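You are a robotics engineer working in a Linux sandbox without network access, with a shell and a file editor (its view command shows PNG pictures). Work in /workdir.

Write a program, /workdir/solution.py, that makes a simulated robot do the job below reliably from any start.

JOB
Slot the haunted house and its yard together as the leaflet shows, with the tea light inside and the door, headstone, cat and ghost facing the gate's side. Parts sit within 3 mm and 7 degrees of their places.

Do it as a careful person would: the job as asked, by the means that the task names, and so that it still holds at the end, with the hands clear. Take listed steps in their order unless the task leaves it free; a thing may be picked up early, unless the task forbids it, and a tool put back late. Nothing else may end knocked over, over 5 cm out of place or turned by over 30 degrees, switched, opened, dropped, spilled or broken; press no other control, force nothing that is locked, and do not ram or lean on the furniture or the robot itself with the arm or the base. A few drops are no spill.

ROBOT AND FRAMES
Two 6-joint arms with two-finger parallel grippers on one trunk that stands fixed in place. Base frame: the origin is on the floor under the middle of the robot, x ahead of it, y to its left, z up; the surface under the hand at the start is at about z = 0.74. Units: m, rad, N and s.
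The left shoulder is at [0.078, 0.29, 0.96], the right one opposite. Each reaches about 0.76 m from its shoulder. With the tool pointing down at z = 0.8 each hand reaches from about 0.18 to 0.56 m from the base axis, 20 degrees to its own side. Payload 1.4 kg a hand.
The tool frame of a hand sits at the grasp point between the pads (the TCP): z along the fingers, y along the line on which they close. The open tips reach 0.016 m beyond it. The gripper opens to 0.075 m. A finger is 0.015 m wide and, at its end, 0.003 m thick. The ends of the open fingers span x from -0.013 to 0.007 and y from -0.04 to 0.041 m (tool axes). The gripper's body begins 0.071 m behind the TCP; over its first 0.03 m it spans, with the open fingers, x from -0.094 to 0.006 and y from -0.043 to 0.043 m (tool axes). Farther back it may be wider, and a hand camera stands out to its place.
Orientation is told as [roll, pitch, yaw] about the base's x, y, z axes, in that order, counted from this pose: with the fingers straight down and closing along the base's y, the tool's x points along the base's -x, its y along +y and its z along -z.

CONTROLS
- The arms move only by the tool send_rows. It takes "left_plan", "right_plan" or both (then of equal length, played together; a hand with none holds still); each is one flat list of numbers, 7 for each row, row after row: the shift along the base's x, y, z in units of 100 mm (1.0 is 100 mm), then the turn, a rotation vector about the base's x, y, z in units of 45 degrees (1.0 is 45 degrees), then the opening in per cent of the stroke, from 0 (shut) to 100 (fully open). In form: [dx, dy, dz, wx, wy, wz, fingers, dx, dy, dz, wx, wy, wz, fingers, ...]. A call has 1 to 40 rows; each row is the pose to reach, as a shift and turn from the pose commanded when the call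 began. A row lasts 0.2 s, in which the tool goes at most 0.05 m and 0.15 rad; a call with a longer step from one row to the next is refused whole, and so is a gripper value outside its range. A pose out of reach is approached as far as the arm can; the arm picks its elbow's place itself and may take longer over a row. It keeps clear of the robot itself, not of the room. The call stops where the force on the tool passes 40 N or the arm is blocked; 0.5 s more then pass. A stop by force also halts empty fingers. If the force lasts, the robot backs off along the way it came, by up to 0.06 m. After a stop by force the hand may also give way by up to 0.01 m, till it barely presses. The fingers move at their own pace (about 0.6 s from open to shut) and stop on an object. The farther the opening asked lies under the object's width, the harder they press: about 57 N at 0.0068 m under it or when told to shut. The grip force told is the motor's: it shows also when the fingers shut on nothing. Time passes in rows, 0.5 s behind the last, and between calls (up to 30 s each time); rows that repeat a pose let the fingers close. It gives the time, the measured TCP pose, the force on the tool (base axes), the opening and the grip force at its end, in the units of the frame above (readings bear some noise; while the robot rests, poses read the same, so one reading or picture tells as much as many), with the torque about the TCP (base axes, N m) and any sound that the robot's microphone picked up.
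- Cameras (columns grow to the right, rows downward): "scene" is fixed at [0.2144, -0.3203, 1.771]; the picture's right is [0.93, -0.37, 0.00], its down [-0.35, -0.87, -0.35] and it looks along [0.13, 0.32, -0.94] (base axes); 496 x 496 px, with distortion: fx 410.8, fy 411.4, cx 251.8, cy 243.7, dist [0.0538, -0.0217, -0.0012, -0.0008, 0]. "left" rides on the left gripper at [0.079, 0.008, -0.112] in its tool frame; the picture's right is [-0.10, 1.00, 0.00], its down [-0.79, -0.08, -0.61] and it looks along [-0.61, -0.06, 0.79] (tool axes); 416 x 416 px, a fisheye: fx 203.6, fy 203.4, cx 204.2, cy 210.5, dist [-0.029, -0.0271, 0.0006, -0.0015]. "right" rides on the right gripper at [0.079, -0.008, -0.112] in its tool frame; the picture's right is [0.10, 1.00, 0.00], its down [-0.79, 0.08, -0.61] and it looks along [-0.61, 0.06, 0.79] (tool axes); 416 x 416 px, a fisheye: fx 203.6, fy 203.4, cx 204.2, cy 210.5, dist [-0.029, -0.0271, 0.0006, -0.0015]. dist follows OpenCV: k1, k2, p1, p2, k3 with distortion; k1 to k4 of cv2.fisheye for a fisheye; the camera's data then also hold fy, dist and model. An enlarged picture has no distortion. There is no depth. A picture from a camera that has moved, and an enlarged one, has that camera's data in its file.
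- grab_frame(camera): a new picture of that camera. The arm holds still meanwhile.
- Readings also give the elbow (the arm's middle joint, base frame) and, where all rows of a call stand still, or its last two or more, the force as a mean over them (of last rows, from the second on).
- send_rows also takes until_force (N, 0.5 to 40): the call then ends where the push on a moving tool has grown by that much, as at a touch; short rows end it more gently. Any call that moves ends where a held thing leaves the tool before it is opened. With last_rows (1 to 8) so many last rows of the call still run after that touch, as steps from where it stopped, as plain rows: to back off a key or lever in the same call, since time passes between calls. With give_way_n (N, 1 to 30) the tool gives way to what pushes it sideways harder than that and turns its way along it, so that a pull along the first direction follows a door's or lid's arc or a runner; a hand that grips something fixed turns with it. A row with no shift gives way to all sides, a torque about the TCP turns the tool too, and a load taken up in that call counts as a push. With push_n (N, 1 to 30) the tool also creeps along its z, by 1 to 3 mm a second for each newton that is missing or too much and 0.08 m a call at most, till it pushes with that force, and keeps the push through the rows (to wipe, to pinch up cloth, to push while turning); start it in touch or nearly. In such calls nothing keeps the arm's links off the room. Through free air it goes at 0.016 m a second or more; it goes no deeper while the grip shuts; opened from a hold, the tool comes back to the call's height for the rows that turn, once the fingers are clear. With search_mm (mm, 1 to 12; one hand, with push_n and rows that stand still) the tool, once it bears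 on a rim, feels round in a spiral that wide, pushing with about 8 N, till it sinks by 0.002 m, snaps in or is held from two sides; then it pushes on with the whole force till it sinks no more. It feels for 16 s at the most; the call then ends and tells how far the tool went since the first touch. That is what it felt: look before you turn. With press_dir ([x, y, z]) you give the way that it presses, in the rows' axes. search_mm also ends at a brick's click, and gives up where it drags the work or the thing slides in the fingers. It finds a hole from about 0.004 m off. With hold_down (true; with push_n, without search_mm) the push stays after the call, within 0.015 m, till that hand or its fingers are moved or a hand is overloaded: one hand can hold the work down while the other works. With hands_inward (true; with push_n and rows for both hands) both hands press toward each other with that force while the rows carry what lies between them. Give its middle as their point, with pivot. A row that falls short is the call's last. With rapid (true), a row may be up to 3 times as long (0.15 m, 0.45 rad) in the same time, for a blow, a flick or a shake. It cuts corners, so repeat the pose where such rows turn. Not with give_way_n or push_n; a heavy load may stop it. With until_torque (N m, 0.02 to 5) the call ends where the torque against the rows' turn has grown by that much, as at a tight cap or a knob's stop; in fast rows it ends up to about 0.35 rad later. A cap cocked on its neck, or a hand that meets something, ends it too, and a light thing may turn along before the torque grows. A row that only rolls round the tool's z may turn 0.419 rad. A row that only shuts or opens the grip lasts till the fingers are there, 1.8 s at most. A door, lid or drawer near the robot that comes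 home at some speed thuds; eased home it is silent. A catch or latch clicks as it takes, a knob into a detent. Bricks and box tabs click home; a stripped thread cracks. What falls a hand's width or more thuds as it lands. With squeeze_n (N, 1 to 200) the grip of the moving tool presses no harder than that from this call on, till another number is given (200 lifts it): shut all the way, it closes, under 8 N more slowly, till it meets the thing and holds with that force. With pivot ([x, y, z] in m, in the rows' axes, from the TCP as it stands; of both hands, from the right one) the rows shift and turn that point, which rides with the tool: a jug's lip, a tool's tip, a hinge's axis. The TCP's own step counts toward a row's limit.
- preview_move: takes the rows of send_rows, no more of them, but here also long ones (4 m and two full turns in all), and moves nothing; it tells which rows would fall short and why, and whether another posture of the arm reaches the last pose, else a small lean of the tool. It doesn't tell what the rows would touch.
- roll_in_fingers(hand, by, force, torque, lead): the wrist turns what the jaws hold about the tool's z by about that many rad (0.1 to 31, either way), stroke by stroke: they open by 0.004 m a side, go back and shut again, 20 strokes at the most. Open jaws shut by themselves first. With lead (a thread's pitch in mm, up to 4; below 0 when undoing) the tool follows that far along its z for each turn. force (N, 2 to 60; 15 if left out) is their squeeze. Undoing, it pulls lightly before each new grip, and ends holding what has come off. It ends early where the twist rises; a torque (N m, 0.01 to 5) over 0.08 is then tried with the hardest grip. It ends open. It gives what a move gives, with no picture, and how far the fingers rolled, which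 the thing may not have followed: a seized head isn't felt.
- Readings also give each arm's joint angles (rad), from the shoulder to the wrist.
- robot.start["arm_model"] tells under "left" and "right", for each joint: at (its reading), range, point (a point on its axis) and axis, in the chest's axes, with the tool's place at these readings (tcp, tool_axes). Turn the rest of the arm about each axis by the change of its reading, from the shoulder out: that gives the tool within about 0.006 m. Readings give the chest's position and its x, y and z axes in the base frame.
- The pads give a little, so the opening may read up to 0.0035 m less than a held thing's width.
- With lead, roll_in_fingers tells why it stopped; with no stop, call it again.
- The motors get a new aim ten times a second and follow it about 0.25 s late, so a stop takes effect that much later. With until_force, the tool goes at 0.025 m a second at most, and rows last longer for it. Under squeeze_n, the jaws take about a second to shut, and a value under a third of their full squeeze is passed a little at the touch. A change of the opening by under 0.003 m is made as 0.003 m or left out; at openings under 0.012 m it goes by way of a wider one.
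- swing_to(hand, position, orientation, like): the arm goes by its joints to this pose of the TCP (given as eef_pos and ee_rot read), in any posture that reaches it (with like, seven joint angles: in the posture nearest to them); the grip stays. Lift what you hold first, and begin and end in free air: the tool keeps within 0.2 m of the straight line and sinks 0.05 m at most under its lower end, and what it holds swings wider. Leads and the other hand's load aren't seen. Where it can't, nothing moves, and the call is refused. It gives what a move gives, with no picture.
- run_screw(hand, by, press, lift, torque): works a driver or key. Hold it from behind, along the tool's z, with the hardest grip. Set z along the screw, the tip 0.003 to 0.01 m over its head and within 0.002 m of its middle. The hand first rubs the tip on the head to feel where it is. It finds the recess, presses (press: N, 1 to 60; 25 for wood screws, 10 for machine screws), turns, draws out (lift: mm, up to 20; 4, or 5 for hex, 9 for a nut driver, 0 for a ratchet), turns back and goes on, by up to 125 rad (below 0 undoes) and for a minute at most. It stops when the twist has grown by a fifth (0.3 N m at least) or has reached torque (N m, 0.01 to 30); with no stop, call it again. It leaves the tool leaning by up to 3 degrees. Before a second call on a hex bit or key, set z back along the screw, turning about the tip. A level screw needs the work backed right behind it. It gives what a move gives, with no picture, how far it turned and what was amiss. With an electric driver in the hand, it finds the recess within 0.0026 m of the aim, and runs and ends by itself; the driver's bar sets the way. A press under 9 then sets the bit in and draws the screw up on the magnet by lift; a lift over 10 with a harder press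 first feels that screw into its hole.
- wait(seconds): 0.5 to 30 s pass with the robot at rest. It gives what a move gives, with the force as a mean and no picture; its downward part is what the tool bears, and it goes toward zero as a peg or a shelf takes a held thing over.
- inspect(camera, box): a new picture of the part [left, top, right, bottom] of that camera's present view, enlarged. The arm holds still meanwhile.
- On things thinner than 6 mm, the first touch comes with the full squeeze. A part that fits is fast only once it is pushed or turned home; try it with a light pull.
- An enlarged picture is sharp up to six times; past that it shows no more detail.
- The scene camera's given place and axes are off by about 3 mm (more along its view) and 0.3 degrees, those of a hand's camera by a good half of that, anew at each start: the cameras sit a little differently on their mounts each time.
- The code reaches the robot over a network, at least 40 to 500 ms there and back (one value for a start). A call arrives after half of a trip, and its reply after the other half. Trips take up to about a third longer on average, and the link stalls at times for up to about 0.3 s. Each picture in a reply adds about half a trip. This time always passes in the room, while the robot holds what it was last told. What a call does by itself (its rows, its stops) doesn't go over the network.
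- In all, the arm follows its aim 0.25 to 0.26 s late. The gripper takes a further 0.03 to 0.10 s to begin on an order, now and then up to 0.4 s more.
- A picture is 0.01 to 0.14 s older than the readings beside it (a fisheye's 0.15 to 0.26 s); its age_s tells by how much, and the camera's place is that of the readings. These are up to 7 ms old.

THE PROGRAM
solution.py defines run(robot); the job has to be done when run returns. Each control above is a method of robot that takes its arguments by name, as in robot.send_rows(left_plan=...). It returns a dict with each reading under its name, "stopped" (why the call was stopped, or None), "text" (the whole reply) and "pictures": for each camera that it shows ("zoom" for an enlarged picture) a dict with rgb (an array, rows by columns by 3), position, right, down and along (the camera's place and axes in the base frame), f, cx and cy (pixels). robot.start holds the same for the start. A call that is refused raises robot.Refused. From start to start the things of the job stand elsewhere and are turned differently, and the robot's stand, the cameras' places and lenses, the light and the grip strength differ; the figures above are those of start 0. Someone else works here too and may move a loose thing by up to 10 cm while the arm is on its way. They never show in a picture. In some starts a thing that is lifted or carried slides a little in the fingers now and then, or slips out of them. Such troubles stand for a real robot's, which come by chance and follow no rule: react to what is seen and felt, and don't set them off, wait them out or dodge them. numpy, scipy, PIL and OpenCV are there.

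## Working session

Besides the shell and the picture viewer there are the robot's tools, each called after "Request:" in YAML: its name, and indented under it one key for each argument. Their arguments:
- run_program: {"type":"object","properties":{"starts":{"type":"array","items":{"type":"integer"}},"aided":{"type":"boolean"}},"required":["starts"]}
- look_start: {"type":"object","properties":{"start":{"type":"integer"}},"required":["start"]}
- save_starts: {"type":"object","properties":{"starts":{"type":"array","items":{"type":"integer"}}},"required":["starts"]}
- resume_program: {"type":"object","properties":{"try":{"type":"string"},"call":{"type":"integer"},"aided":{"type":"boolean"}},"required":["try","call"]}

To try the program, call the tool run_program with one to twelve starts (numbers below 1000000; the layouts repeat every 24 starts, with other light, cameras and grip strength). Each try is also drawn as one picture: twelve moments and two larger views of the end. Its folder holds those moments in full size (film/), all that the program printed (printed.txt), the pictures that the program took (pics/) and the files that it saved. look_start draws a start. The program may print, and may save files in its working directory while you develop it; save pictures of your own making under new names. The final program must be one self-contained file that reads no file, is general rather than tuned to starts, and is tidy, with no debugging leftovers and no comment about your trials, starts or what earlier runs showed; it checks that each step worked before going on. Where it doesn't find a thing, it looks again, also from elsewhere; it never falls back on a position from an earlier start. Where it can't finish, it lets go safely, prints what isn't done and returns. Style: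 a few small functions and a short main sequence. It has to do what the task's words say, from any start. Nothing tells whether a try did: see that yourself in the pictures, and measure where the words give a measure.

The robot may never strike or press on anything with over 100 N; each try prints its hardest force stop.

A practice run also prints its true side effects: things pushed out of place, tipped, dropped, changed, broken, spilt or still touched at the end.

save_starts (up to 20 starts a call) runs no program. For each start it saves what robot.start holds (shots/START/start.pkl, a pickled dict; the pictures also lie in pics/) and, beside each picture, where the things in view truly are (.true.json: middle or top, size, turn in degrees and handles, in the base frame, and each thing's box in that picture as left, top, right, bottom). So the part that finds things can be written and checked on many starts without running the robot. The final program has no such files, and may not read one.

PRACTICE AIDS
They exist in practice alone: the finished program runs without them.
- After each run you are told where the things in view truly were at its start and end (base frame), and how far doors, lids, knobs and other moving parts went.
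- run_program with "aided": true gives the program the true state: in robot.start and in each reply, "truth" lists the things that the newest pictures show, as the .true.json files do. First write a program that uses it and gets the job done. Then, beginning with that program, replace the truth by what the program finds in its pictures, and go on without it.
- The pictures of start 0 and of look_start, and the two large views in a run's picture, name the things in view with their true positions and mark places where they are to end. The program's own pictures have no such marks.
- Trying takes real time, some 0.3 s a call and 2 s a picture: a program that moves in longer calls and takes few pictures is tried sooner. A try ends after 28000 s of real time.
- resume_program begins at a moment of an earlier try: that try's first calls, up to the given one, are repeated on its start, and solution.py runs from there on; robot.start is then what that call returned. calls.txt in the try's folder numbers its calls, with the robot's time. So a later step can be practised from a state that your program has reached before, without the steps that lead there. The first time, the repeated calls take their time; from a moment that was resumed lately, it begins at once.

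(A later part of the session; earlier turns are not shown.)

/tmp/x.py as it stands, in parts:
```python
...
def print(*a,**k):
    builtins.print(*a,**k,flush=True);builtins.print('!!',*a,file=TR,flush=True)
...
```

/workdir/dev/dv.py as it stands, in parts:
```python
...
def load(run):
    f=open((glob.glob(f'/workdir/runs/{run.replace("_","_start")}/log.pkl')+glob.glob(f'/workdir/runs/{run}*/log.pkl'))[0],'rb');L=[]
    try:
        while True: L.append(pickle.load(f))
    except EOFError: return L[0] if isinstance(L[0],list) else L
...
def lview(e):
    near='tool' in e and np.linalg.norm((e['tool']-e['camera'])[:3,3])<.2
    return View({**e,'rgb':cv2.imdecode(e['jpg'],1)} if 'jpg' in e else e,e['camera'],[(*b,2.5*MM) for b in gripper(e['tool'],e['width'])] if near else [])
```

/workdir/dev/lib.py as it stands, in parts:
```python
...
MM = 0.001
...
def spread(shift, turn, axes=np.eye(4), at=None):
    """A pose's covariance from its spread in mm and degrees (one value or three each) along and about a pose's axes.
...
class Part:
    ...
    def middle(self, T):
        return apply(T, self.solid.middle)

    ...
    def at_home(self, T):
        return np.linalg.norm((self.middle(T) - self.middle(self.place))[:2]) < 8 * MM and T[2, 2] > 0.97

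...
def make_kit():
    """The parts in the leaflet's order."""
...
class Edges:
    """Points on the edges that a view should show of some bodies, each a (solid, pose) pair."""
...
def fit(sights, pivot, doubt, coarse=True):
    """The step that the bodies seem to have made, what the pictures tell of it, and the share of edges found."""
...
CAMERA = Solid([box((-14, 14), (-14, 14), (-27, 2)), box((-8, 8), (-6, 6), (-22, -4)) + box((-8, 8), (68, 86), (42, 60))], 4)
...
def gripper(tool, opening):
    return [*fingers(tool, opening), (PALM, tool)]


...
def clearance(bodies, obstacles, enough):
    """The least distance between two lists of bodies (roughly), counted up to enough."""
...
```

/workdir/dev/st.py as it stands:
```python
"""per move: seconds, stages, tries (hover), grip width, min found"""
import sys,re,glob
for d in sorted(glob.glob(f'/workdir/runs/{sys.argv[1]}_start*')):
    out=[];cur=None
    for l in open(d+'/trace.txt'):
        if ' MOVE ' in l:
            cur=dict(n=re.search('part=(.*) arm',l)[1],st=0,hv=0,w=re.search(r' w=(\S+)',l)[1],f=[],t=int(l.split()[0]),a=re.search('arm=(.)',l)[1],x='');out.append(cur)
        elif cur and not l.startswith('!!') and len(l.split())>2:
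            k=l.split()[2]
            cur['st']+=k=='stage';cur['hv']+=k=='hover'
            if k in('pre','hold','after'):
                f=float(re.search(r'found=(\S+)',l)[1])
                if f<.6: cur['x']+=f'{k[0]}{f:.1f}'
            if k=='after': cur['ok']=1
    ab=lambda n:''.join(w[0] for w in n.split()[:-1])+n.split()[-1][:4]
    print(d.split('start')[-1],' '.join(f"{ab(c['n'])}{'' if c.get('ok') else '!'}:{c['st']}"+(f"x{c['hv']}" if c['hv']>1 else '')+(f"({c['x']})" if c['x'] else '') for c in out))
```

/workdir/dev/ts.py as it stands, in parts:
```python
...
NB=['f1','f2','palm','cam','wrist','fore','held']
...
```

```bash
cd /workdir/runs; for s in 1 12 5; do echo == $s; awk '/MOVE/{p=($0~/part=roof/)} p' 024_start$s/trace.txt | cut -c1-150 | head -$([ $s = 1 ] && echo 75 || echo 22); done
```

```text
== 1
 508 c240 MOVE  part=roof arm=right cost=0.21 z=0.2,0,-1 at=-2,0,75 w=5 to=38,10,59
 510 c242 pre    -0.3  -0.0  -0.4   1.0  -0.4   0.4 #55 cam 0.90 0.6 found=0.78
 511 c244 pre    -0.1  -0.0   0.3  -0.1   0.1  -0.0 #56 cam 0.90 0.9 found=0.79
 514 c246 grip    0.2  -0.5   0.1  -0.0  -0.2  -0.2 width=3
 515 c247 lift   -2.1   0.7  -6.1   0.1   0.8  -0.2 width=3
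 520 c249 hold   -0.1   1.1  -0.2  -0.3   0.1  -0.1 #57 cam 0.93 0.5 found=0.88 width=0.0033
 523 c251 hold   -0.1   1.1  -0.2  -0.3   0.2  -0.1 #58 cam 0.94 0.5 found=0.89 width=0.0033
 523 c251 hover  -0.7   0.1   0.0   0.0   0.1  -0.1 way=1,0,0 side=0,1,0 tilt=0,5,0
 525 c252 stage  -2.4   1.2  16.7   0.0   5.0   0.3 s=h18.0 b2.5 l1.0 d2.5
 527 c253 stage   4.9   0.0  15.2  -0.0   4.2  -0.1 s=h18.0 l1.0 d2.5 o0.8
 530 c254 stage  18.7   2.2  12.9   0.3   1.6  -0.2 s=h15.2 l1.0 d2.5 o2.5
 533 c255 stage  -0.2  -1.9   5.5  -0.6   0.4  -0.1 s=h12.9 d3.5
 537 c256 stage   2.0   0.2  -0.9   0.2  -0.1  -0.1 s=h3.5 d4.0
 538 c257 stage   2.7   0.7  -0.6   0.1  -0.3   0.2 s=h-0.9 d0.5
 539 c258 hold   -0.1   1.3  -0.2  -0.4   0.2  -0.1 #59 cam 0.92 0.5 found=0.91 width=0.0033
 539 c258 end     2.9   0.4  -0.5   0.2  -0.3   0.1
 541 c261 after   7.6   0.3  -0.8   0.3  -0.0   0.1 #60 cam 0.92 0.3 found=0.86
 541 c261 MOVE  part=roof arm=right cost=0.22 z=0.2,0,-1 at=-2,0,75 w=5 to=38,10,59
 542 c263 pre     0.0  -0.1  -0.1   0.1  -0.1   0.0 #61 cam 0.92 0.7 found=0.88
 544 c265 pre     0.0  -0.0   0.0   0.0   0.0  -0.0 #62 cam 0.92 0.5 found=0.87
 547 c267 grip    0.4   0.3  -0.4  -0.0  -0.0  -0.2 width=3
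 549 c268 lift   -1.3  -0.8  -3.5  -0.3   0.2  -0.1 width=3
 552 c270 hold    0.4   0.8  -0.5  -0.1  -0.0  -0.1 #63 cam 0.93 0.3 found=0.89 width=0.0034
 554 c272 hold    0.4   1.0  -0.5  -0.2  -0.0  -0.1 #64 cam 0.93 0.4 found=0.88 width=0.0034
 554 c272 hover  -1.5  -0.3  -0.1   0.1   0.1  -0.1 way=1,0,0 side=0,1,0 tilt=0,5,0
 556 c273 stage  -1.8  -0.6  16.4  -0.1   5.2  -0.1 s=h18.0 b2.5 l1.0 d2.5
 557 c274 stage   4.2  -1.0  12.9  -0.2   4.3  -0.3 s=h18.0 l1.0 d2.5 o0.8
 559 c275 stage  13.1   0.4  12.7   0.3   2.5  -0.3 s=h12.9 l1.0 d2.5 o2.5
 562 c276 stage   1.7   0.9  16.2   0.7  -0.5  -0.3 s=h12.7 d3.5
 564 c277 stage  -7.0   0.8  13.6   0.2   1.5   0.1 s=h14.2 d4.0
 566 c278 stage  -7.5  -0.0  12.9   0.2   1.6  -0.2 s=h11.6 d4.0
 569 c279 stage -10.1   0.6  11.8   0.3   2.1   0.1 s=h10.9 d5.0
 571 c280 stage   1.3   0.4  -0.5  -0.4   0.1  -0.2 s=h9.8 d6.0
 572 c281 stage   2.4   0.2  -0.2   0.0  -0.5  -0.1 s=h-0.5 d0.5
 573 c282 hold    0.6   1.2  -0.6  -0.4   0.2  -0.1 #65 cam 0.92 0.5 found=0.9 width=0.0034
 573 c282 end     2.9   0.1  -0.4   0.2  -0.4  -0.1
 574 c285 after   7.8  -0.0  -0.9   0.3  -0.1   0.0 #66 cam 0.92 0.7 found=0.87
 574 c285 MOVE  part=roof arm=right cost=0.23 z=0.2,0,-1 at=-2,0,75 w=5 to=38,10,59
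 575 c287 pre    -0.0   0.2   0.0  -0.1  -0.0   0.0 #67 cam 0.93 0.3 found=0.87
 577 c289 pre     0.1  -0.1  -0.0   0.0   0.0  -0.0 #68 cam 0.93 0.7 found=0.87
 579 c291 grip    0.6   0.9   0.3   0.2  -0.1  -0.0 width=3
 580 c292 lift   -1.1   0.7  -3.9  -0.2   0.4  -0.0 width=3
 582 c294 hold   -0.4   0.3  -0.8   0.2  -0.0  -0.0 #69 cam 0.93 1.0 found=0.86 width=0.0034
 583 c296 hold   -0.5   0.6  -0.7   0.1  -0.0  -0.0 #70 cam 0.93 0.6 found=0.88 width=0.0034
 583 c296 hover  -0.1  -0.0  -0.3  -0.0   0.1   0.2 way=1,0,0 side=0,1,0 tilt=0,5,0
 585 c297 stage  -2.5   1.2  16.3  -0.1   5.1   0.0 s=h18.0 b2.5 l1.0 d2.5
 586 c298 stage   2.7   0.7  13.4   0.1   4.6  -0.1 s=h18.0 l1.0 d2.5 o0.8
 588 c299 stage  12.8   0.6  12.8   0.3   2.5  -0.5 s=h13.4 l1.0 d2.5 o2.5
 591 c300 stage   3.8   2.2  16.4   0.8  -0.7  -0.3 s=h12.8 d3.5
 593 c301 stage  -6.6   1.6  13.4   0.4   1.3  -0.1 s=h14.4 d4.0
 595 c302 stage  -8.5   2.1  13.0   0.4   1.5   0.3 s=h11.4 d4.0
 598 c303 stage  -0.2  -0.1   1.5  -0.4   0.3  -0.2 s=h11.0 d5.0
 598 c304 stage   1.6  -0.2   0.9  -0.1  -0.3   0.0 s=h1.5 d0.5
 599 c305 hold   -0.1   1.0  -0.9  -0.2   0.3  -0.0 #71 cam 0.93 0.4 found=0.92 width=0.0033
 599 c305 end     1.3   0.5   0.8   0.2   0.0   0.1
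 600 c308 after   8.7   0.4  -0.8   0.2  -0.1   0.1 #72 cam 0.92 0.9 found=0.87
 601 c308 MOVE  part=roof arm=right cost=0.29 z=0.2,0,-1 at=-2,0,75 w=5 to=38,10,59
 602 c310 pre     0.1   0.0  -0.2   0.1  -0.1  -0.0 #73 cam 0.91 0.8 found=0.88
 603 c312 pre     0.0   0.0   0.2  -0.1   0.1  -0.0 #74 cam 0.92 0.1 found=0.86
 605 c314 grip    0.1   0.2  -0.3  -0.1   0.2  -0.0 width=3
 606 c315 lift    0.7   0.3  -1.7  -0.3   0.4   0.0 width=3
 608 c317 hold   -0.1   0.8  -0.7  -0.1   0.1  -0.0 #75 cam 0.93 0.3 found=0.88 width=0.0033
 610 c319 hold   -0.2   0.9  -0.6  -0.1   0.1  -0.0 #76 cam 0.94 0.2 found=0.89 width=0.0033
 610 c319 hover   1.2   0.8   1.2   0.0  -0.2  -0.1 way=1,0,0 side=0,1,0 tilt=0,5,0
 611 c320 stage  -4.0  -0.0  16.6  -0.0   5.1   0.2 s=h18.0 b2.5 l1.0 d2.5
 613 c321 stage   4.0  -0.2  12.9  -0.1   4.3   0.1 s=h18.0 l1.0 d2.5 o0.8
 615 c322 stage  18.4   2.6  12.2   0.8   1.5  -0.3 s=h12.9 l1.0 d2.5 o2.5
 617 c323 stage   0.2  -2.4   4.0  -0.4   0.2  -0.1 s=h12.2 d3.5
 620 c324 stage   1.9  -0.5  -0.6   0.2  -0.4  -0.2 s=h2.0 d4.0
 621 c325 stage   2.0   0.8  -0.5   0.2  -0.5   0.2 s=h-0.6 d0.5
 621 c326 hold   -0.1   1.2  -0.7  -0.3   0.1  -0.0 #77 cam 0.93 1.0 found=0.91 width=0.0033
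 621 c326 end     2.9   0.1  -0.6   0.3  -0.5   0.1
 623 c329 after   7.9   0.1  -0.7   0.2  -0.0   0.0 #78 cam 0.92 0.7 found=0.87
 623 c329 MOVE  part=roof arm=right cost=0.24 z=0.2,0,-1 at=-2,0,75 w=5 to=38,10,59
 624 c331 pre     0.0   0.0  -0.2  -0.0  -0.1  -0.0 #79 cam 0.93 0.2 found=0.86
== 12
 473 c194 MOVE  part=roof arm=right cost=0.5 z=0.5,0,-0.9 at=-5,0,74 w=5 to=38,10,59
 475 c196 pre     2.3   0.6   0.1   0.5   0.4   0.1 #49 cam 0.99 1.7 found=0.52
 477 c198 pre     0.0  -0.2   0.1   0.8   0.4  -0.4 #50 cam 0.96 0.9 found=0.64
 480 c200 grip   -1.6  -0.5  -1.5   0.1   0.1  -0.0 width=3
 481 c201 lift   -2.3   1.1  -6.9   0.2   1.2  -0.2 width=3
 487 c203 hold   -3.3  -0.3   0.0  -0.2  -0.8   0.0 #51 cam 0.92 2.3 found=0.84 width=0.0033
 489 c205 hold   -3.4  -0.5   0.1  -0.1  -0.8   0.0 #52 cam 0.91 1.9 found=0.83 width=0.0033
 489 c205 hover  -1.3   2.2  -2.0   0.0   0.0   0.0 way=1,0,0 side=0,1,0 tilt=0,5,0
 491 c206 stage  -4.1  -0.0  16.3   0.1   4.7   0.2 s=h18.0 b2.5 l1.0 d2.5
 494 c207 stage  -2.2  -5.1   8.1  -0.8   5.9  -0.3 s=h18.0 l1.0 d2.5 o0.8
 497 c208 stage   8.9  -4.1   3.8  -0.1   3.9  -0.8 s=h8.1 l1.0 d2.5 o2.5
 501 c209 stage  -1.0  -0.5  -0.9   0.1   0.4   0.1 s=h3.8 d3.5
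 503 c210 stage   0.1  -1.3  -0.6   0.0  -0.0  -0.1 s=h-0.9 d0.5
 504 c211 slid?  -3.4  -0.8   0.2   0.1  -1.0  -0.0 found=0.83 was=0.81
 504 c211 hold   -3.3  -0.8   0.1   0.1  -0.9   0.0 #53 cam 0.92 1.6 found=0.81 width=0.0033
 504 c211 end    -0.3  -0.1  -0.4  -0.1  -0.2  -0.0
 506 c214 after   0.6  -0.1  -0.6   0.2  -0.1   0.1 #54 cam 0.91 1.9 found=0.85
 509 c216 wide  #55 cam 0.91 2.6
 510 c217 spot  #56 part=tower score=0.94 at=-83,-253,56
== 5
 534 c238 MOVE  part=roof arm=right cost=1.2 z=0.8,0,-0.6 at=-8,0,71 w=5 to=38,10,59
 536 c240 pre     6.2  -0.0   1.2   0.4  -0.2   1.3 #58 cam 0.88 2.1 found=0.7
 537 c242 pre     1.2   0.6   0.1   0.1   0.2   0.5 #59 cam 0.91 0.9 found=0.71
 540 c244 grip   -0.2  -0.2   0.0  -0.0   0.1  -0.1 width=3
 542 c245 lift   -5.9  -1.1 -12.5  -0.3   1.4   0.3 width=3
 543 c246 lift   -4.1  -1.0  -0.4  -0.2   0.9  -0.1 width=3
 546 c248 slid?  -3.9  -2.4   2.0   0.5  -2.0  -0.6 found=0.75 was=0.66
 546 c248 hold   -2.2  -1.9   0.5  -0.0  -0.9  -0.9 #60 cam 0.88 4.2 found=0.66 width=0.0032
 548 c250 slid?   1.6  -2.9  -9.0   0.6  -0.8  -0.8 found=0.79 was=0.62
 548 c250 hold    1.6  -2.9  -9.0   0.6  -0.8  -0.8 #61 cam 0.93 0.2 found=0.79 width=0.0032
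 548 c250 hover -10.7  -2.2   2.2  -0.5   0.3  -0.4 way=1,0,0 side=0,1,0 tilt=0,5,0
 549 c251 stage  -3.2  -1.0  16.7  -0.2   5.2  -0.0 s=h18.0 b2.5 l1.0 d2.5
 551 c252 stage  -4.3  -6.0   8.1  -1.1   6.4  -0.3 s=h18.0 l1.0 d2.5 o0.8
 554 c253 stage   5.1  -5.0   4.5  -0.2   4.5  -1.0 s=h8.1 l1.0 d2.5 o2.5
 557 c254 stage  -1.9  -0.2  -0.7  -0.2   0.6   0.1 s=h4.5 d3.5
 558 c255 stage   1.1  -0.2   0.2   0.1  -0.2   0.1 s=h-0.7 d0.5
 558 c256 slid?  -4.6  -1.6   4.4   0.2  -1.9  -0.6 found=0.69 was=0.64
 558 c256 hold   -1.9  -1.5   0.6  -0.1  -0.7  -0.7 #62 cam 0.92 0.8 found=0.64 width=0.0032
 558 c256 end    11.4   1.4  -2.6   0.8  -0.2   0.7
 560 c259 after   0.8  -0.1  -0.2  -0.0  -0.1  -0.0 #63 cam 0.93 0.6 found=0.83
```

View /workdir/runs/024_start12/film.png

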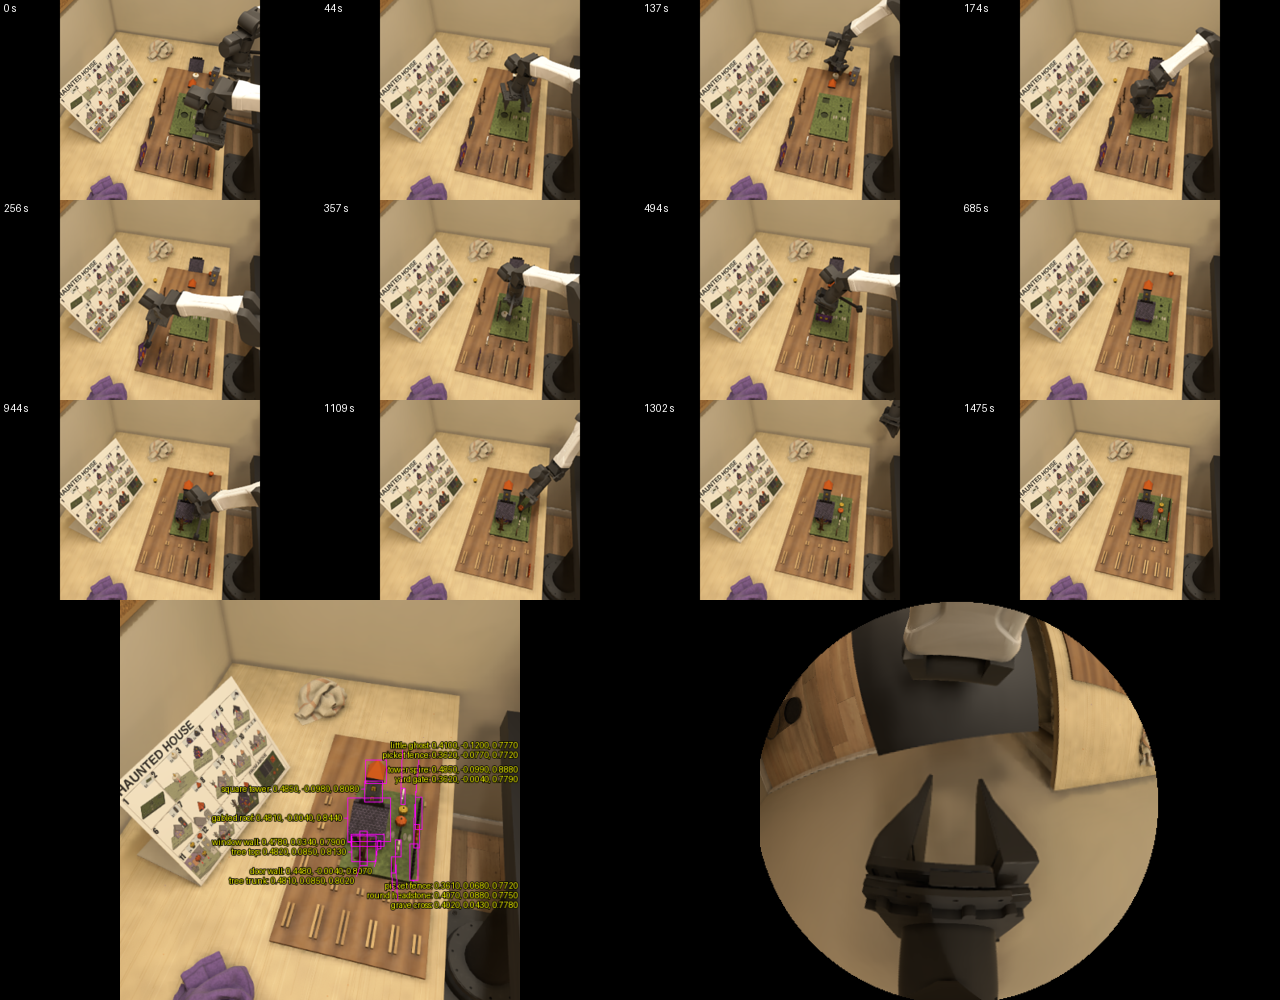

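```bash
cd /workdir/dev; cat dv.py | head -40; for s in 2 7 8; do awk '/MOVE/{p=($0~/part=roof/)} p' ../runs/024_start$s/trace.txt | grep -E "hover|stage|end|after" | cut -c1-110; done
```

```text
"""helpers for looking at fits"""
import sys; sys.path.insert(0,'/workdir/dev')
import pickle,glob,time
from lib import *
from PIL import Image
np.set_printoptions(precision=3,suppress=True,linewidth=170)
def campose(p): return pose(p['position'],np.array([p['right'],p['down'],p['along']]).T)
def save(im,n='a'): Image.fromarray(np.uint8(np.clip(im,0,255))).save(f'/workdir/dev/{n}.png')
def hp(ims):
    h=max(i.shape[0] for i in ims); return np.hstack([np.pad(i,((0,h-i.shape[0]),(0,4),(0,0))) for i in ims])
def vp(ims):
    w=max(i.shape[1] for i in ims); return np.vstack([np.pad(i,((0,4),(0,w-i.shape[1]),(0,0))) for i in ims])
def tile(ims,c): return vp([hp(ims[i:i+c]) for i in range(0,len(ims),c)])
def base_im(v,sc=2,gam=.75): return np.uint8(255*(np.clip(cv2.resize(v.rgb,None,fx=sc,fy=sc,interpolation=cv2.INTER_CUBIC),0,255)/255)**gam)
def dots(im,px,col,sc=2,r=3):
    for u in px:
        if np.abs(u).max()<3000: cv2.circle(im,tuple(np.round(((u+.5)*sc-.5)*4).astype(int).tolist()),r,col,-1,cv2.LINE_AA,2)
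    return im
def show(v,bodies,others=(),sc=2,col=(0,255,255),im=None):
    e=Edges(v,bodies,others)
    return dots(base_im(v,sc) if im is None else im,v.project(e.points),col,sc)
def mmdeg(s): return ' '.join(f'{x:6.2f}' for x in np.r_[s[:3]/MM,s[3:]/DEG])
def load(run):
    f=open((glob.glob(f'/workdir/runs/{run.replace("_","_start")}/log.pkl')+glob.glob(f'/workdir/runs/{run}*/log.pkl'))[0],'rb');L=[]
    try:
        while True: L.append(pickle.load(f))
    except EOFError: return L[0] if isinstance(L[0],list) else L
import json
def rpic(f):
    p=json.load(open(f[:-4]+'.json'));p={k:(np.array(v) if isinstance(v,list) else v) for k,v in p.items()};p['rgb']=np.array(Image.open(f).convert('RGB'));return p
class Replay:
    """gives back the zoom pictures of a run in order"""
    def __init__(s,run,start):
        s.start=pickle.load(open(f'/workdir/shots/{start}/start.pkl','rb'));s.files=sorted(glob.glob(f'/workdir/runs/{run}*/pics/*zoom*.png'));s.k=0
    def inspect(s,**k): s.k+=1;return {'pictures':{'zoom':rpic(s.files[min(s.k,len(s.files))-1])}}
def lview(e):
    near='tool' in e and np.linalg.norm((e['tool']-e['camera'])[:3,3])<.2
    return View({**e,'rgb':cv2.imdecode(e['jpg'],1)} if 'jpg' in e else e,e['camera'],[(*b,2.5*MM) for b in gripper(e['tool'],e['width'])] if near else [])
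 512 c220 hover  -0.6   0.7  -0.7  -0.1   0.0   0.1 way=-1,0,0 side=0,1,0 tilt=0,-5,0
 514 c221 stage   0.4  -3.6  12.1  -1.2  -4.1   0.1 s=h18.0 b2.5 l1.0 d2.5
 519 c222 stage   8.2  -1.6  10.7  -0.9  -4.0   0.5 s=h12.1 l1.0 d2.5 o2.5
 525 c223 stage  -4.0  -1.3  14.3  -0.1  -1.0  -0.7 s=h10.7 d3.5
 529 c224 stage  -3.7  -1.0  13.7   0.2  -0.7  -0.3 s=h12.3 d4.0
 533 c225 stage  -6.0  -0.9  12.3  -0.1  -1.3  -0.5 s=h11.7 d5.0
 537 c226 stage  -6.9   0.8  11.6   0.1  -1.6  -0.8 s=h10.3 d6.0
 539 c227 stage  -2.6  -3.9  14.0  -0.4  -0.7  -0.7 s=h11.6 d0.5
 539 c228 end     4.3  -4.9  14.8  -0.4  -1.1  -0.8
 541 c229 stage  -0.8  -0.4  25.5   0.1  -0.2  -0.0 s=h25.0
 544 c231 hover  -0.0  -0.9  -1.0  -0.2   0.2  -0.1 way=-1,0,0 side=0,-1,0 tilt=0,-5,0
 546 c232 stage   0.3   3.1  11.6  -0.5  -4.2   0.1 s=h18.0 b2.5 l1.0 d2.5
 548 c233 stage   8.4   1.6  11.0  -1.0  -3.7   0.7 s=h11.6 l1.0 d2.5 o2.5
 552 c234 stage  -2.8   1.0  14.9  -0.3  -0.6  -0.2 s=h11.0 d3.5
 554 c235 stage  -4.4   0.3  14.6   0.0  -1.0  -0.4 s=h12.9 d4.0
 557 c236 stage  -5.5   0.1  13.6   0.1  -1.2  -0.5 s=h12.6 d5.0
 559 c237 stage  -4.6   0.7  13.0   0.1  -1.1  -0.5 s=h11.6 d6.0
 561 c238 stage  -0.1   1.7  12.4  -0.3   0.1  -0.2 s=h13.0 d0.5
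 561 c239 end     0.3  -2.6  11.6  -0.4  -0.0  -0.2
 562 c240 stage  -3.2  -0.9  27.0   0.3  -0.6  -0.1 s=h25.0
 564 c242 hover   2.7  -2.0   1.2  -0.0  -0.5  -0.2 way=1,0,0 side=0,1,0 tilt=0,5,0
 566 c243 stage  -3.3  -2.0  16.1  -0.5   5.0  -0.1 s=h18.0 b2.5 l1.0 d2.5
 567 c244 stage  -0.8  -3.1   3.1  -0.5   6.0  -0.4 s=h18.0 l1.0 d2.5 o0.8
 570 c245 stage   9.5  -3.0  -0.2   0.3   3.7  -1.0 s=h3.1 l1.0 d2.5 o2.5
 572 c246 stage   2.5   0.1  -1.1   0.5  -0.4  -0.6 s=h-0.2 d3.5
 573 c247 stage   2.2   0.7   0.3   0.1  -0.4  -0.2 s=h-1.1 d0.5
 574 c248 end     2.8  -0.0   0.1   0.1  -0.3  -0.3
 576 c251 after   1.7   0.1  -0.3   0.2  -0.2  -0.4 #55 cam 0.92 1.0 found=0.82
 440 c202 hover   0.9   0.2   2.5   0.2  -0.5   0.0 way=1,0,0 side=0,1,0 tilt=0,5,0
 443 c203 stage  -4.3  -2.7   7.0  -0.7   5.8  -0.0 s=h18.0 b2.5 l1.0 d2.5
 447 c204 stage  11.0  -0.5  -0.2  -0.1   3.0  -0.4 s=h7.0 l1.0 d2.5 o2.5
 452 c205 stage   2.5   0.7  -0.5   0.5  -0.5  -0.4 s=h-0.2 d3.5
 454 c206 stage   0.6   0.6  -0.2   0.4  -0.3  -0.2 s=h-0.5 d0.5
 455 c207 end     2.2  -0.2  -0.5   0.3  -0.3  -0.3
 457 c210 after   2.0  -0.2  -0.9   0.3  -0.2  -0.1 #57 cam 0.93 1.0 found=0.86
 470 c221 hover  -0.2  -0.4  -1.1  -0.0  -0.2  -0.0 way=1,0,0 side=0,1,0 tilt=0,5,0
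 472 c222 stage  -2.8  -0.6  16.6  -0.0   5.2  -0.1 s=h18.0 b2.5 l1.0 d2.5
 475 c223 stage   3.0  -2.3  10.6  -0.4   5.0  -0.4 s=h18.0 l1.0 d2.5 o0.8
 479 c224 stage  10.3  -1.0  11.7   0.4   3.2  -0.5 s=h10.6 l1.0 d2.5 o2.5
 484 c225 stage   0.8  -0.1  14.4   0.4   0.2  -0.1 s=h11.7 d3.5
 489 c226 stage  -8.5  -1.0  12.0  -0.0   1.8   0.3 s=h12.4 d4.0
 492 c227 stage  -9.5  -1.0  11.6   0.3   2.0   0.2 s=h10.0 d4.0
 496 c228 stage -12.1  -0.0  10.1   0.3   2.7   0.3 s=h9.6 d5.0
 500 c229 stage -14.4  -1.1   9.2   0.3   2.8  -0.0 s=h8.1 d6.0
 501 c230 stage  -9.4   0.2  11.5   0.1   2.0   0.5 s=h9.2 d0.5
 502 c231 end   -12.9   1.0  12.8   0.1   3.0   0.7
 504 c232 stage  -3.2  -0.2  18.6  -0.4   1.0   0.1 s=h25.0
 508 c234 hover   0.4  -0.5  -1.8  -0.0   0.2  -0.1 way=1,0,0 side=0,-1,0 tilt=0,5,0
 511 c235 stage  -5.3   1.2   8.2  -0.8   5.7   0.0 s=h18.0 b2.5 l1.0 d2.5
 515 c236 stage  15.2   0.2   3.5   0.2   2.5  -0.6 s=h8.2 l1.0 d2.5 o2.5
 520 c237 stage   2.9   0.0  -0.6   0.0  -0.1  -0.0 s=h3.5 d3.5
 523 c238 stage   1.2   0.1  -0.6   0.1  -0.4  -0.0 s=h-0.6 d0.5
 524 c239 end     1.2   0.1  -0.9   0.2  -0.3  -0.0
 526 c242 after   1.7   0.1  -0.8   0.3  -0.2   0.1 #65 cam 0.93 0.4 found=0.86
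 570 c213 hover  -0.2   0.8   2.4   0.3  -0.2  -0.1 way=1,0,0 side=0,1,0 tilt=0,5,0
 572 c214 stage  -2.8  -0.6  16.1  -0.1   5.1   0.1 s=h18.0 b2.5 l1.0 d2.5
 573 c215 stage   1.3  -2.9  10.5  -0.6   5.1  -0.1 s=h18.0 l1.0 d2.5 o0.8
 576 c216 stage  10.5  -2.8   2.3  -0.4   3.5  -0.6 s=h10.5 l1.0 d2.5 o2.5
 578 c217 stage   1.1  -0.5  -0.6   0.1  -0.1  -0.0 s=h2.3 d3.5
 579 c218 stage   1.2  -0.2  -0.3   0.0  -0.1   0.1 s=h-0.6 d0.5
 580 c219 end     1.2  -0.5  -0.4   0.2   0.1   0.3
 581 c222 after   1.6  -0.4  -0.8   0.3  -0.1   0.1 #56 cam 0.93 0.7 found=0.87
```

```bash
cd /workdir/dev; cat > tv.py <<'E'
from dv import *
K={p.name:p for p in make_kit()};roof=K['roof']
for run in sys.argv[1:]:
    L=load(run);o=run+': '
    for i,e in enumerate(L):
        ps=e.get('poses',{})
        if e['tag'] in('after','hold','pre') and ps.get('roof') is not None and (roof.at_home(ps['roof'])):
            v=lview(e)
            others=[*v.screens,*[(K[n].solid,T,.5*MM) for n,T in ps.items() if T is not None and n!='roof']]
            ed=Edges(v,[(roof.solid,roof.place)],others)
            if len(ed.points)>150:
                pv=roof.middle(roof.place);st,told,f=fit([ed],pv,spread((4,.5,1),(.5,1,1)))
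                if f>.6: o+=f"#{i}{e['tag'][0]}:{e['part'][:6]} {st[0]/MM:.1f}({f:.2f}) "
    print(o)
E
timeout 250 python3 tv.py 024_12 024_2 024_5 024_8
```

```text
024_12: #54a:roof 0.4(0.86) #70a:spire -0.2(0.78) #72h:trunk -0.2(0.81) #73h:trunk -0.1(0.80) #75a:trunk -0.1(0.74) #80a:tree t -0.6(0.78) 
024_2: #55a:roof 1.6(0.83) #60h:tower 1.4(0.75) #61h:tower 0.6(0.78) #62h:tower 0.5(0.73) #63a:tower -0.1(0.80) #71a:spire 1.1(0.82) #77p:tree t -0.0(0.77) #83a:tree t 1.1(0.70) #95h:cross 1.4(0.77) #96h:cross 1.3(0.73) #98a:cross 1.5(0.82) 
024_5: #63a:roof 0.6(0.83) #69a:tower 0.1(0.73) #80a:spire -0.1(0.78) #89h:tree t -0.3(0.77) #90h:tree t -0.4(0.79) #92a:tree t 0.2(0.79) 
024_8: #56a:roof 1.4(0.86) #64a:tower 1.1(0.79) #71h:spire 0.5(0.84) #72a:spire 0.6(0.82) #73a:spire 1.0(0.74) #74p:trunk 0.2(0.60) #75h:trunk 0.9(0.84) #76h:trunk 1.1(0.83) #78a:trunk 0.9(0.69) #83a:tree t 0.5(0.74) 
```

```bash
cd /workdir/dev; python3 st.py 024 | cut -c1-400 | head -150
```

```text
1 ypump!:0(p0.6h0.3) tligh:6 sgabl:4 dwall:29x3 rwwall:22 lwwall:20 roof:6 roof:9 roof:8 roof:6 roof:18x2 roof:6 roof:6 roof:6 roof:6 roof:19x2 roof:16x2 towe:7 spir:7 trun:7(h0.4h0.4h0.2) ttop:8 ghos:8(a0.6) cat:12x2 cros:7(h0.6) head:7(h0.5) opump:9(h0.5h0.5) ypump:8(h0.6) gate:6 rfenc:6(h0.5h0.5) lfenc:14x2
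12 tligh:21x3 sgabl:5 dwall:5 rwwall:14 lwwall:10 roof:5(p0.5) towe:5 spir:5 trun:5(h0.6) ttop:7 ghos:6 cat:4 cros:7 head:7 opump!:0(p0.2) opump:20x4(h0.6h0.5h0.5h0.5h0.3) ypump!:0 ypump:5(h0.5h0.5) gate:5 rfenc:4 lfenc:6
2 ghos!:4 tligh:6 sgabl:4 dwall!:0 dwall:8x2 rwwall:13 lwwall:16 roof:21x3 towe:4 spir:7 trun:4(h0.6) ttop:38x2(h0.5) ghos:8 cat:4(h0.5) cros:5 head:7 opump:6(h0.5h0.5) ypump!:0(h0.6) ypump:5(h0.5h0.6h0.5) gate:8 rfenc:5(h0.6) lfenc:17x2
5 trun!:7 ttop!:5 tligh!:0(p0.0) tligh:5 towe!:0 sgabl:4 dwall:4 rwwall:15 lwwall:13 roof:5 towe:6 spir:7 trun:14x3 ttop:8 ghos:6 cat:7 cros:5 head:7 opump:7(h0.6h0.5h0.4) ypump:4(h0.5h0.4h0.3) gate:8 rfenc:13x2(h0.6) lfenc:8
7 towe!:0 tligh:5 sgabl:5 dwall:4 rwwall:13 lwwall:15 roof:4 roof:14x2 towe:7 spir:7 trun:4 ttop:7 ghos:31x5 cat:8 cros:7 head:8 opump:9(h0.6h0.6) ypump:7(h0.6) gate:8 rfenc:14x2(h0.6h0.6) lfenc:15x2(h0.5)
8 roof!:0(p0.2) opump!:0(h0.6) opump!:0 tligh:5 sgabl:4 dwall:5 rwwall:16 lwwall:13 roof:5 towe:7 spir:7 trun:5(h0.6h0.6) ttop:8(h0.6) ghos:6 cat:6 cros:7 head:8 opump:8(h0.5h0.5) ypump:12x2(h0.5h0.6h0.5h0.6a0.6) gate:15x2 rfenc:5(h0.5h0.5) lfenc:15x2(h0.6)
```

```bash
cd /workdir/runs; sh(){ echo "== $1 $2"; awk -v P="part=$2" '/MOVE/{p=index($0,P)>0} p' 024_start$1/trace.txt | grep -E "MOVE|grip|hold|hover|stage|end|after|slid|!!" | cut -c6-130 | sed 's/ width=0.0.*//; s/  */ /g' | head -$3; }; sh 12 "orange" 52; sh 7 "left fence" 26; sh 8 "left fence" 26
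```

```text
== 12 orange
c399 MOVE part=orange pumpkin arm=right cost=2.9 z=0.8,0,-0.6 at=-7,0,25 w=29 to=-36,-28,5
ange pumpkin: the orange pumpkin is not where it was
c412 MOVE part=orange pumpkin arm=right cost=2.6 z=0.8,0,-0.6 at=-7,0,25 w=29 to=-36,-28,5
c418 grip 0.6 0.7 0.1 -0.1 -0.2 -0.1 width=28
c421 slid? 0.0 -1.5 -0.0 1.4 -4.9 -1.0 found=0.62 was=0.57
c421 hold -0.5 -1.4 0.9 1.4 -5.7 -0.9 #110 cam 0.91 4.6 found=0.57
c423 slid? -0.0 -1.4 -0.2 0.5 -0.7 -0.2 found=0.57 was=0.52
c423 hold -0.3 -1.4 0.1 0.8 -0.3 -0.6 #111 cam 0.93 1.6 found=0.52
c423 hover -0.2 2.6 -0.2 -4.6 3.2 -0.7 way=-0.9,0.5,0 side=-0.5,-0.9,0 tilt=-5,-9,0
c424 stage -2.1 1.4 7.3 -5.8 -8.9 -0.0 s=h8.0 b3.0 l1.0 d2.5
c425 stage 1.0 -0.3 6.9 -5.4 -9.3 0.3 s=h8.0 l1.0 d2.5 o0.8
c426 stage 2.7 -0.3 7.5 -5.1 -9.4 0.4 s=h8.0 l1.0 d2.5 o1.5
c427 stage 7.0 1.0 7.9 -4.8 -8.3 0.8 s=h8.0 l1.0 d2.5 o2.2
c428 stage 3.2 3.1 10.6 -5.8 -8.4 0.0 s=h15.0 l1.0
c430 slid? 0.1 -1.4 -0.0 1.2 -3.5 -0.7 found=0.52 was=0.5
c430 hold -0.3 -1.4 0.4 1.3 -2.3 -1.0 #112 cam 0.91 0.7 found=0.5
c430 hover -2.8 0.1 -1.8 1.1 -1.2 0.1 way=0.9,-0.5,0 side=0.5,0.9,0 tilt=4,6,0
c431 stage -4.8 -2.4 7.7 3.7 6.9 -0.1 s=h8.0 b3.0 l1.0 d2.5
c432 stage 3.3 -2.9 8.2 3.4 6.1 -0.6 s=h8.0 l1.0 d2.5 o0.8
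c433 stage 7.8 -2.7 8.2 3.1 5.3 -0.9 s=h8.0 l1.0 d2.5 o1.5
c434 stage 2.4 -2.6 10.6 3.3 6.7 -0.4 s=h15.0 l1.0
c436 slid? 0.1 -1.4 -0.1 1.0 -4.8 -0.7 found=0.63 was=0.61
c436 hold -0.4 -1.4 0.7 1.1 -4.8 -0.6 #113 cam 0.92 0.8 found=0.61
c436 hover 0.5 -2.0 1.2 2.5 -1.1 0.2 way=-0.9,0.5,0 side=-0.5,-0.9,0 tilt=-5,-9,0
c437 stage -3.0 1.8 6.4 -5.4 -8.9 -0.1 s=h8.0 b3.0 l1.0 d2.5
c438 stage 0.9 1.3 6.9 -5.7 -9.0 0.1 s=h8.0 l1.0 d2.5 o0.8
c439 stage 2.7 0.9 7.3 -5.4 -9.0 0.3 s=h8.0 l1.0 d2.5 o1.5
c440 stage 6.6 0.3 7.5 -4.7 -8.5 0.5 s=h8.0 l1.0 d2.5 o2.2
c441 stage 1.2 -0.1 10.5 -5.6 -8.4 -0.0 s=h15.0 l1.0
c443 slid? -0.2 -1.4 0.2 1.5 -6.7 -1.1 found=0.51 was=0.42
c443 hold -0.2 -1.4 0.2 1.5 -6.7 -1.1 #114 cam 0.89 1.2 found=0.51
c443 hover 0.2 -2.5 -0.1 1.2 -1.2 -0.3 way=0.9,-0.5,0 side=0.5,0.9,0 tilt=4,6,0
c444 stage -3.5 -2.8 7.7 3.3 6.7 -0.4 s=h8.0 b3.0 l1.0 d2.5
c445 stage -0.0 -0.4 6.4 3.7 6.1 -0.0 s=h8.0 l1.0 d2.5 o0.8
c446 stage 1.3 -0.2 5.9 3.4 5.7 -0.4 s=h8.0 l1.0 d2.5 o1.5
c447 stage 2.8 -0.5 3.2 3.3 6.0 -0.5 s=h5.9 l1.0 d2.5 o2.5
c448 stage 0.5 -0.5 0.3 -0.0 -0.4 0.0 s=h3.2 d3.5
c449 stage 0.7 0.4 0.7 0.3 -0.6 0.0 s=h0.3 d0.5
c450 slid? -1.9 -0.5 2.7 0.5 -4.3 -0.6 found=0.37 was=0.35
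c450 hold -0.5 -0.7 0.4 0.6 -1.4 -0.7 #115 cam 0.85 0.5 found=0.35
c450 end 0.3 0.1 0.8 0.3 -0.5 -0.1
c453 after -0.1 -0.0 -0.0 0.3 -0.5 -0.0 #116 cam 0.86 1.1 found=0.6
== 7 left fence
c582 MOVE part=left fence arm=left cost=0.19 z=0,0,-1 at=0,0,34 w=4 to=-78,82,4
c588 grip 0.0 -0.3 0.4 -0.0 -0.2 -0.1 width=4
c591 slid? -0.2 -0.2 0.9 -0.1 0.2 0.0 found=0.62 was=0.62
c591 hold -0.1 -0.2 0.2 -0.0 -0.0 0.0 #144 cam 0.93 1.3 found=0.62
c593 slid? -0.2 -0.1 0.9 -0.1 0.1 -0.0 found=0.63 was=0.65
c593 hold -0.1 -0.1 0.2 -0.0 -0.0 0.0 #145 cam 0.95 0.3 found=0.65
c593 hover 0.1 -0.2 -0.3 0.0 -0.0 0.1 way=1,0,0 side=0,-1,0 tilt=6,10,0
c594 stage -0.7 -6.8 4.3 6.2 9.8 0.1 s=h9.0 b2.0 s8.0 l1.0 d2.5
c595 stage 0.2 -7.5 3.7 6.4 10.0 -0.0 s=h9.0 s8.0 l1.0 d2.5 o0.8
c596 stage -0.1 -1.7 2.5 6.7 10.1 -0.3 s=h3.7 l1.0 d2.5 o1.5 a2.0
c597 stage -0.4 -1.0 8.3 0.3 -0.2 -0.2 s=h2.5 d3.5
c598 stage 0.6 -1.8 8.5 0.3 -0.4 -0.1 s=h6.3 d4.0
c599 stage -0.6 -2.8 8.2 0.6 0.0 -0.3 s=h6.5 d5.0
c600 stage -0.3 -3.3 7.7 0.9 -0.2 -0.4 s=h6.2 d6.0
c601 stage -0.5 -3.2 8.4 0.8 -0.4 -0.4 s=h7.7 d0.5
c602 slid? -0.1 -0.1 1.2 -0.0 0.4 -0.1 found=0.52 was=0.51
c602 hold 0.1 -0.0 0.1 -0.0 0.1 -0.0 #146 cam 0.97 1.3 found=0.51
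c602 end -0.4 4.7 8.8 1.2 -0.4 -0.3
c603 stage -0.3 -2.0 13.0 0.6 0.3 0.2 s=h16.0
c605 slid? 1.9 -0.1 -0.5 0.2 1.9 0.2 found=0.64 was=0.64
c605 hold 0.1 -0.1 -0.1 0.1 0.1 0.0 #147 cam 0.96 0.8 found=0.64
c605 hover -0.1 1.1 -1.0 0.1 0.1 0.3 way=-1,0,0 side=0,-1,0 tilt=6,-10,0
c606 stage -1.6 -7.8 8.8 6.5 -9.9 -0.2 s=h9.0 b2.0 s8.0 l1.0 d2.5
c607 stage 1.8 -9.2 6.6 6.8 -9.7 -0.4 s=h9.0 s8.0 l1.0 d2.5 o0.8
c608 stage 1.9 1.5 4.0 5.9 -9.5 -0.4 s=h6.6 l1.0 d2.5 o1.5 a2.0
c609 stage 1.4 0.9 0.9 -0.2 0.4 -0.5 s=h4.0 d3.5
== 8 left fence
c535 MOVE part=left fence arm=left cost=0.2 z=0,0,-1 at=0,0,34 w=4 to=-78,82,4
c541 grip -0.8 -0.3 -0.4 -0.1 0.2 0.0 width=4
c544 slid? -0.8 -0.4 0.8 -0.0 0.2 -0.0 found=0.69 was=0.69
c544 hold -0.6 -0.3 -0.0 0.0 -0.0 0.0 #133 cam 0.90 1.4 found=0.69
c546 slid? -0.7 -0.4 1.0 -0.0 0.3 0.0 found=0.69 was=0.68
c546 hold -0.5 -0.3 -0.1 -0.0 0.1 0.0 #134 cam 0.96 0.7 found=0.68
c546 hover 1.0 -1.1 2.0 -0.0 -0.1 0.0 way=1,0,0 side=0,-1,0 tilt=6,10,0
c547 stage -0.6 -8.2 4.0 6.3 9.8 -0.1 s=h9.0 b2.0 s8.0 l1.0 d2.5
c548 stage 0.9 -2.1 2.5 6.6 9.8 -0.3 s=h4.0 l1.0 d2.5 o1.5 a2.0
c549 stage 0.4 -2.3 7.2 0.4 -0.2 -0.2 s=h2.5 d3.5
c550 stage 0.2 -2.7 7.4 0.4 -0.2 -0.1 s=h5.2 d4.0
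c551 stage -0.3 -3.1 6.9 0.7 -0.5 -0.4 s=h5.4 d5.0
c552 stage -0.3 -4.3 6.8 1.0 -0.3 -0.7 s=h4.9 d6.0
c553 stage 0.6 -4.2 7.6 1.0 -0.2 -0.3 s=h6.8 d0.5
c554 slid? -0.5 -0.3 -0.3 0.0 0.1 0.0 found=0.61 was=0.61
c554 hold -0.5 -0.3 -0.2 0.0 0.1 0.0 #135 cam 0.96 1.2 found=0.61
c554 end 0.3 5.3 7.7 1.2 -0.1 -0.2
c555 stage 0.4 -2.6 11.8 0.7 0.2 0.2 s=h16.0
c557 slid? -0.3 -0.4 -1.3 0.2 -0.1 0.1 found=0.65 was=0.65
c557 hold -0.5 -0.5 -0.3 0.2 0.1 0.1 #136 cam 0.95 0.1 found=0.65
c557 hover 0.2 1.0 -0.8 0.2 0.3 0.0 way=-1,0,0 side=0,-1,0 tilt=6,-10,0
c558 stage -0.6 -9.6 4.4 6.6 -9.7 -0.2 s=h9.0 b2.0 s8.0 l1.0 d2.5
c559 stage 1.3 -8.8 4.6 6.5 -9.6 -0.5 s=h9.0 s8.0 l1.0 d2.5 o0.8
c560 stage 2.3 -8.6 4.4 6.5 -9.4 -0.5 s=h9.0 s8.0 l1.0 d2.5 o1.5
c561 stage 2.9 -8.8 4.8 6.5 -9.4 -0.6 s=h9.0 s8.0 l1.0 d2.5 o2.2
c562 stage 1.5 2.5 2.2 5.7 -9.6 -0.1 s=h4.8 l1.0 d2.5 o1.5 a2.0
```

```bash
cd /workdir/dev; grep -l -E "slipped|no longer held" ../runs/*/trace.txt; cat > tw.py <<'E'
from ts import *
K={p.name:p for p in make_kit()}
for run in sys.argv[1:]:
    L=load(run);o=run+': '
    for i,e in enumerate(L):
        ps=e.get('poses',{})
        if e['tag'] in('hold','after') and 'tool' in e:
            bs=[*gripper(e['tool'],e['width']),(CAMERA,e['camera'])]
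            c=min((clearance([b],[(K[n].solid,T)],.02),bn,n) for bn,b in zip(NB,bs) for n,T in ps.items() if T is not None and n!=e['part'])
            if c[0]<.005: o+=f"#{i} {e['part'][:7]}: {c[1]}-{c[2][:7]} {c[0]/MM:.1f} | "
    print(o)
E
timeout 250 python3 tw.py 024_12 024_2 024_5 024_8 024_7 024_1; for s in 12 5 1 7; do grep " hold " ../runs/024_start$s/trace.txt | awk '{printf "%s ", $5}' ; echo; done
```

```text
../runs/020_start12/trace.txt
024_12: #69 spire: f2-tower 1.5 | #84 ghost: cam-roof 1.5 | #114 orange : f2-roof 2.3 | #115 orange : f2-roof 3.4 | 
024_2: #38 right w: f1-door wa 3.7 | #70 spire: f1-tower 1.7 | #121 yellow : f2-orange  4.4 | 
024_5: #79 spire: f2-tower 1.7 | #96 ghost: cam-roof 0.1 | 
024_8: #71 spire: f1-tower 1.6 | #87 ghost: cam-roof 1.6 | 
024_7: #76 spire: f1-tower 2.8 | #93 ghost: palm-spire 3.6 | #97 ghost: palm-spire 3.8 | #129 yellow : f2-orange  3.1 | 
024_1: #141 spire: f1-tower 4.0 | #156 ghost: palm-spire 4.4 | #184 orange : f2-right w 4.3 | #190 yellow : f2-orange  4.2 | 
-1.2 -1.2 -1.0 -1.1 -1.1 -1.2 -0.8 0.7 0.6 0.8 0.7 0.7 0.6 0.9 1.0 0.8 0.8 0.8 0.6 -0.3 -0.5 -0.8 0.3 0.3 0.0 -1.1 -1.1 -1.1 0.7 0.7 0.7 -1.4 -1.4 -1.1 0.7 0.7 0.8 0.7 0.8 0.9 0.8 0.8 0.8 0.9 0.9 0.8 -1.4 -1.4 -1.4 -1.4 -1.4 -0.7 -1.2 -1.1 0.1 0.2 0.4 0.4 0.5 0.6 0.8 0.7 0.6 0.6 0.6 
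-2.6 -2.7 -3.2 -2.6 -2.6 -3.0 -2.2 -2.3 -1.9 -2.2 -0.1 -0.2 -0.0 -0.1 -0.1 -0.2 -0.2 0.1 0.2 -0.1 -0.1 -0.2 -1.9 -2.9 -1.5 -1.3 -1.3 -2.7 -2.2 -2.2 -2.3 -0.1 -0.1 -0.1 -0.1 -0.0 -0.4 -0.4 -0.1 -0.4 -0.4 -0.2 -0.2 -0.2 -0.1 -0.3 -0.3 -0.3 -0.2 -0.2 -0.2 -2.6 -2.5 -0.0 -0.6 -0.5 -0.3 -0.5 -0.4 -0.3 -0.5 -0.2 -0.2 -0.3 -0.3 -0.4 -0.3 -0.3 
-0.0 1.2 1.2 1.1 2.4 2.4 2.5 2.6 2.7 2.7 2.6 2.6 2.6 2.6 1.1 1.2 1.2 2.5 2.6 1.9 1.1 1.1 1.3 0.8 1.0 1.2 0.3 0.6 1.0 0.8 0.9 1.2 0.8 0.9 0.9 1.0 1.2 0.8 0.9 1.1 0.5 0.7 1.1 0.9 1.0 1.3 0.6 0.8 1.1 0.6 0.8 0.9 1.0 1.4 0.8 0.9 1.0 1.0 1.2 0.6 0.6 0.8 1.1 1.1 1.2 0.5 0.6 0.6 1.1 1.1 1.1 1.6 1.4 1.3 2.3 2.3 2.2 2.5 1.2 1.3 1.2 1.2 1.2 1.1 1.2 1.1 0.7 1.2 1.1 0.3 1.3 1.2 1.3 0.8 1.1 1.1 2.1 2.0 2.2 2.2 2.1 
0.3 1.1 1.1 1.0 -0.0 -0.0 -0.0 -0.0 -0.1 -0.1 0.0 0.0 0.0 0.2 0.2 0.0 0.9 1.0 0.8 1.0 1.0 1.0 1.0 1.2 0.4 0.4 0.8 1.0 1.1 1.1 0.0 0.0 0.0 1.1 1.2 1.3 1.2 1.2 1.1 1.2 0.8 1.1 1.2 1.2 1.2 -0.1 -0.1 0.2 0.0 -0.0 0.0 0.1 0.1 0.2 1.0 1.1 0.1 1.1 1.0 0.3 -0.1 -0.1 -0.1 0.0 0.1 -0.1 -0.0 0.1 -0.2 -0.1 -0.0 -0.1 -0.1 
```

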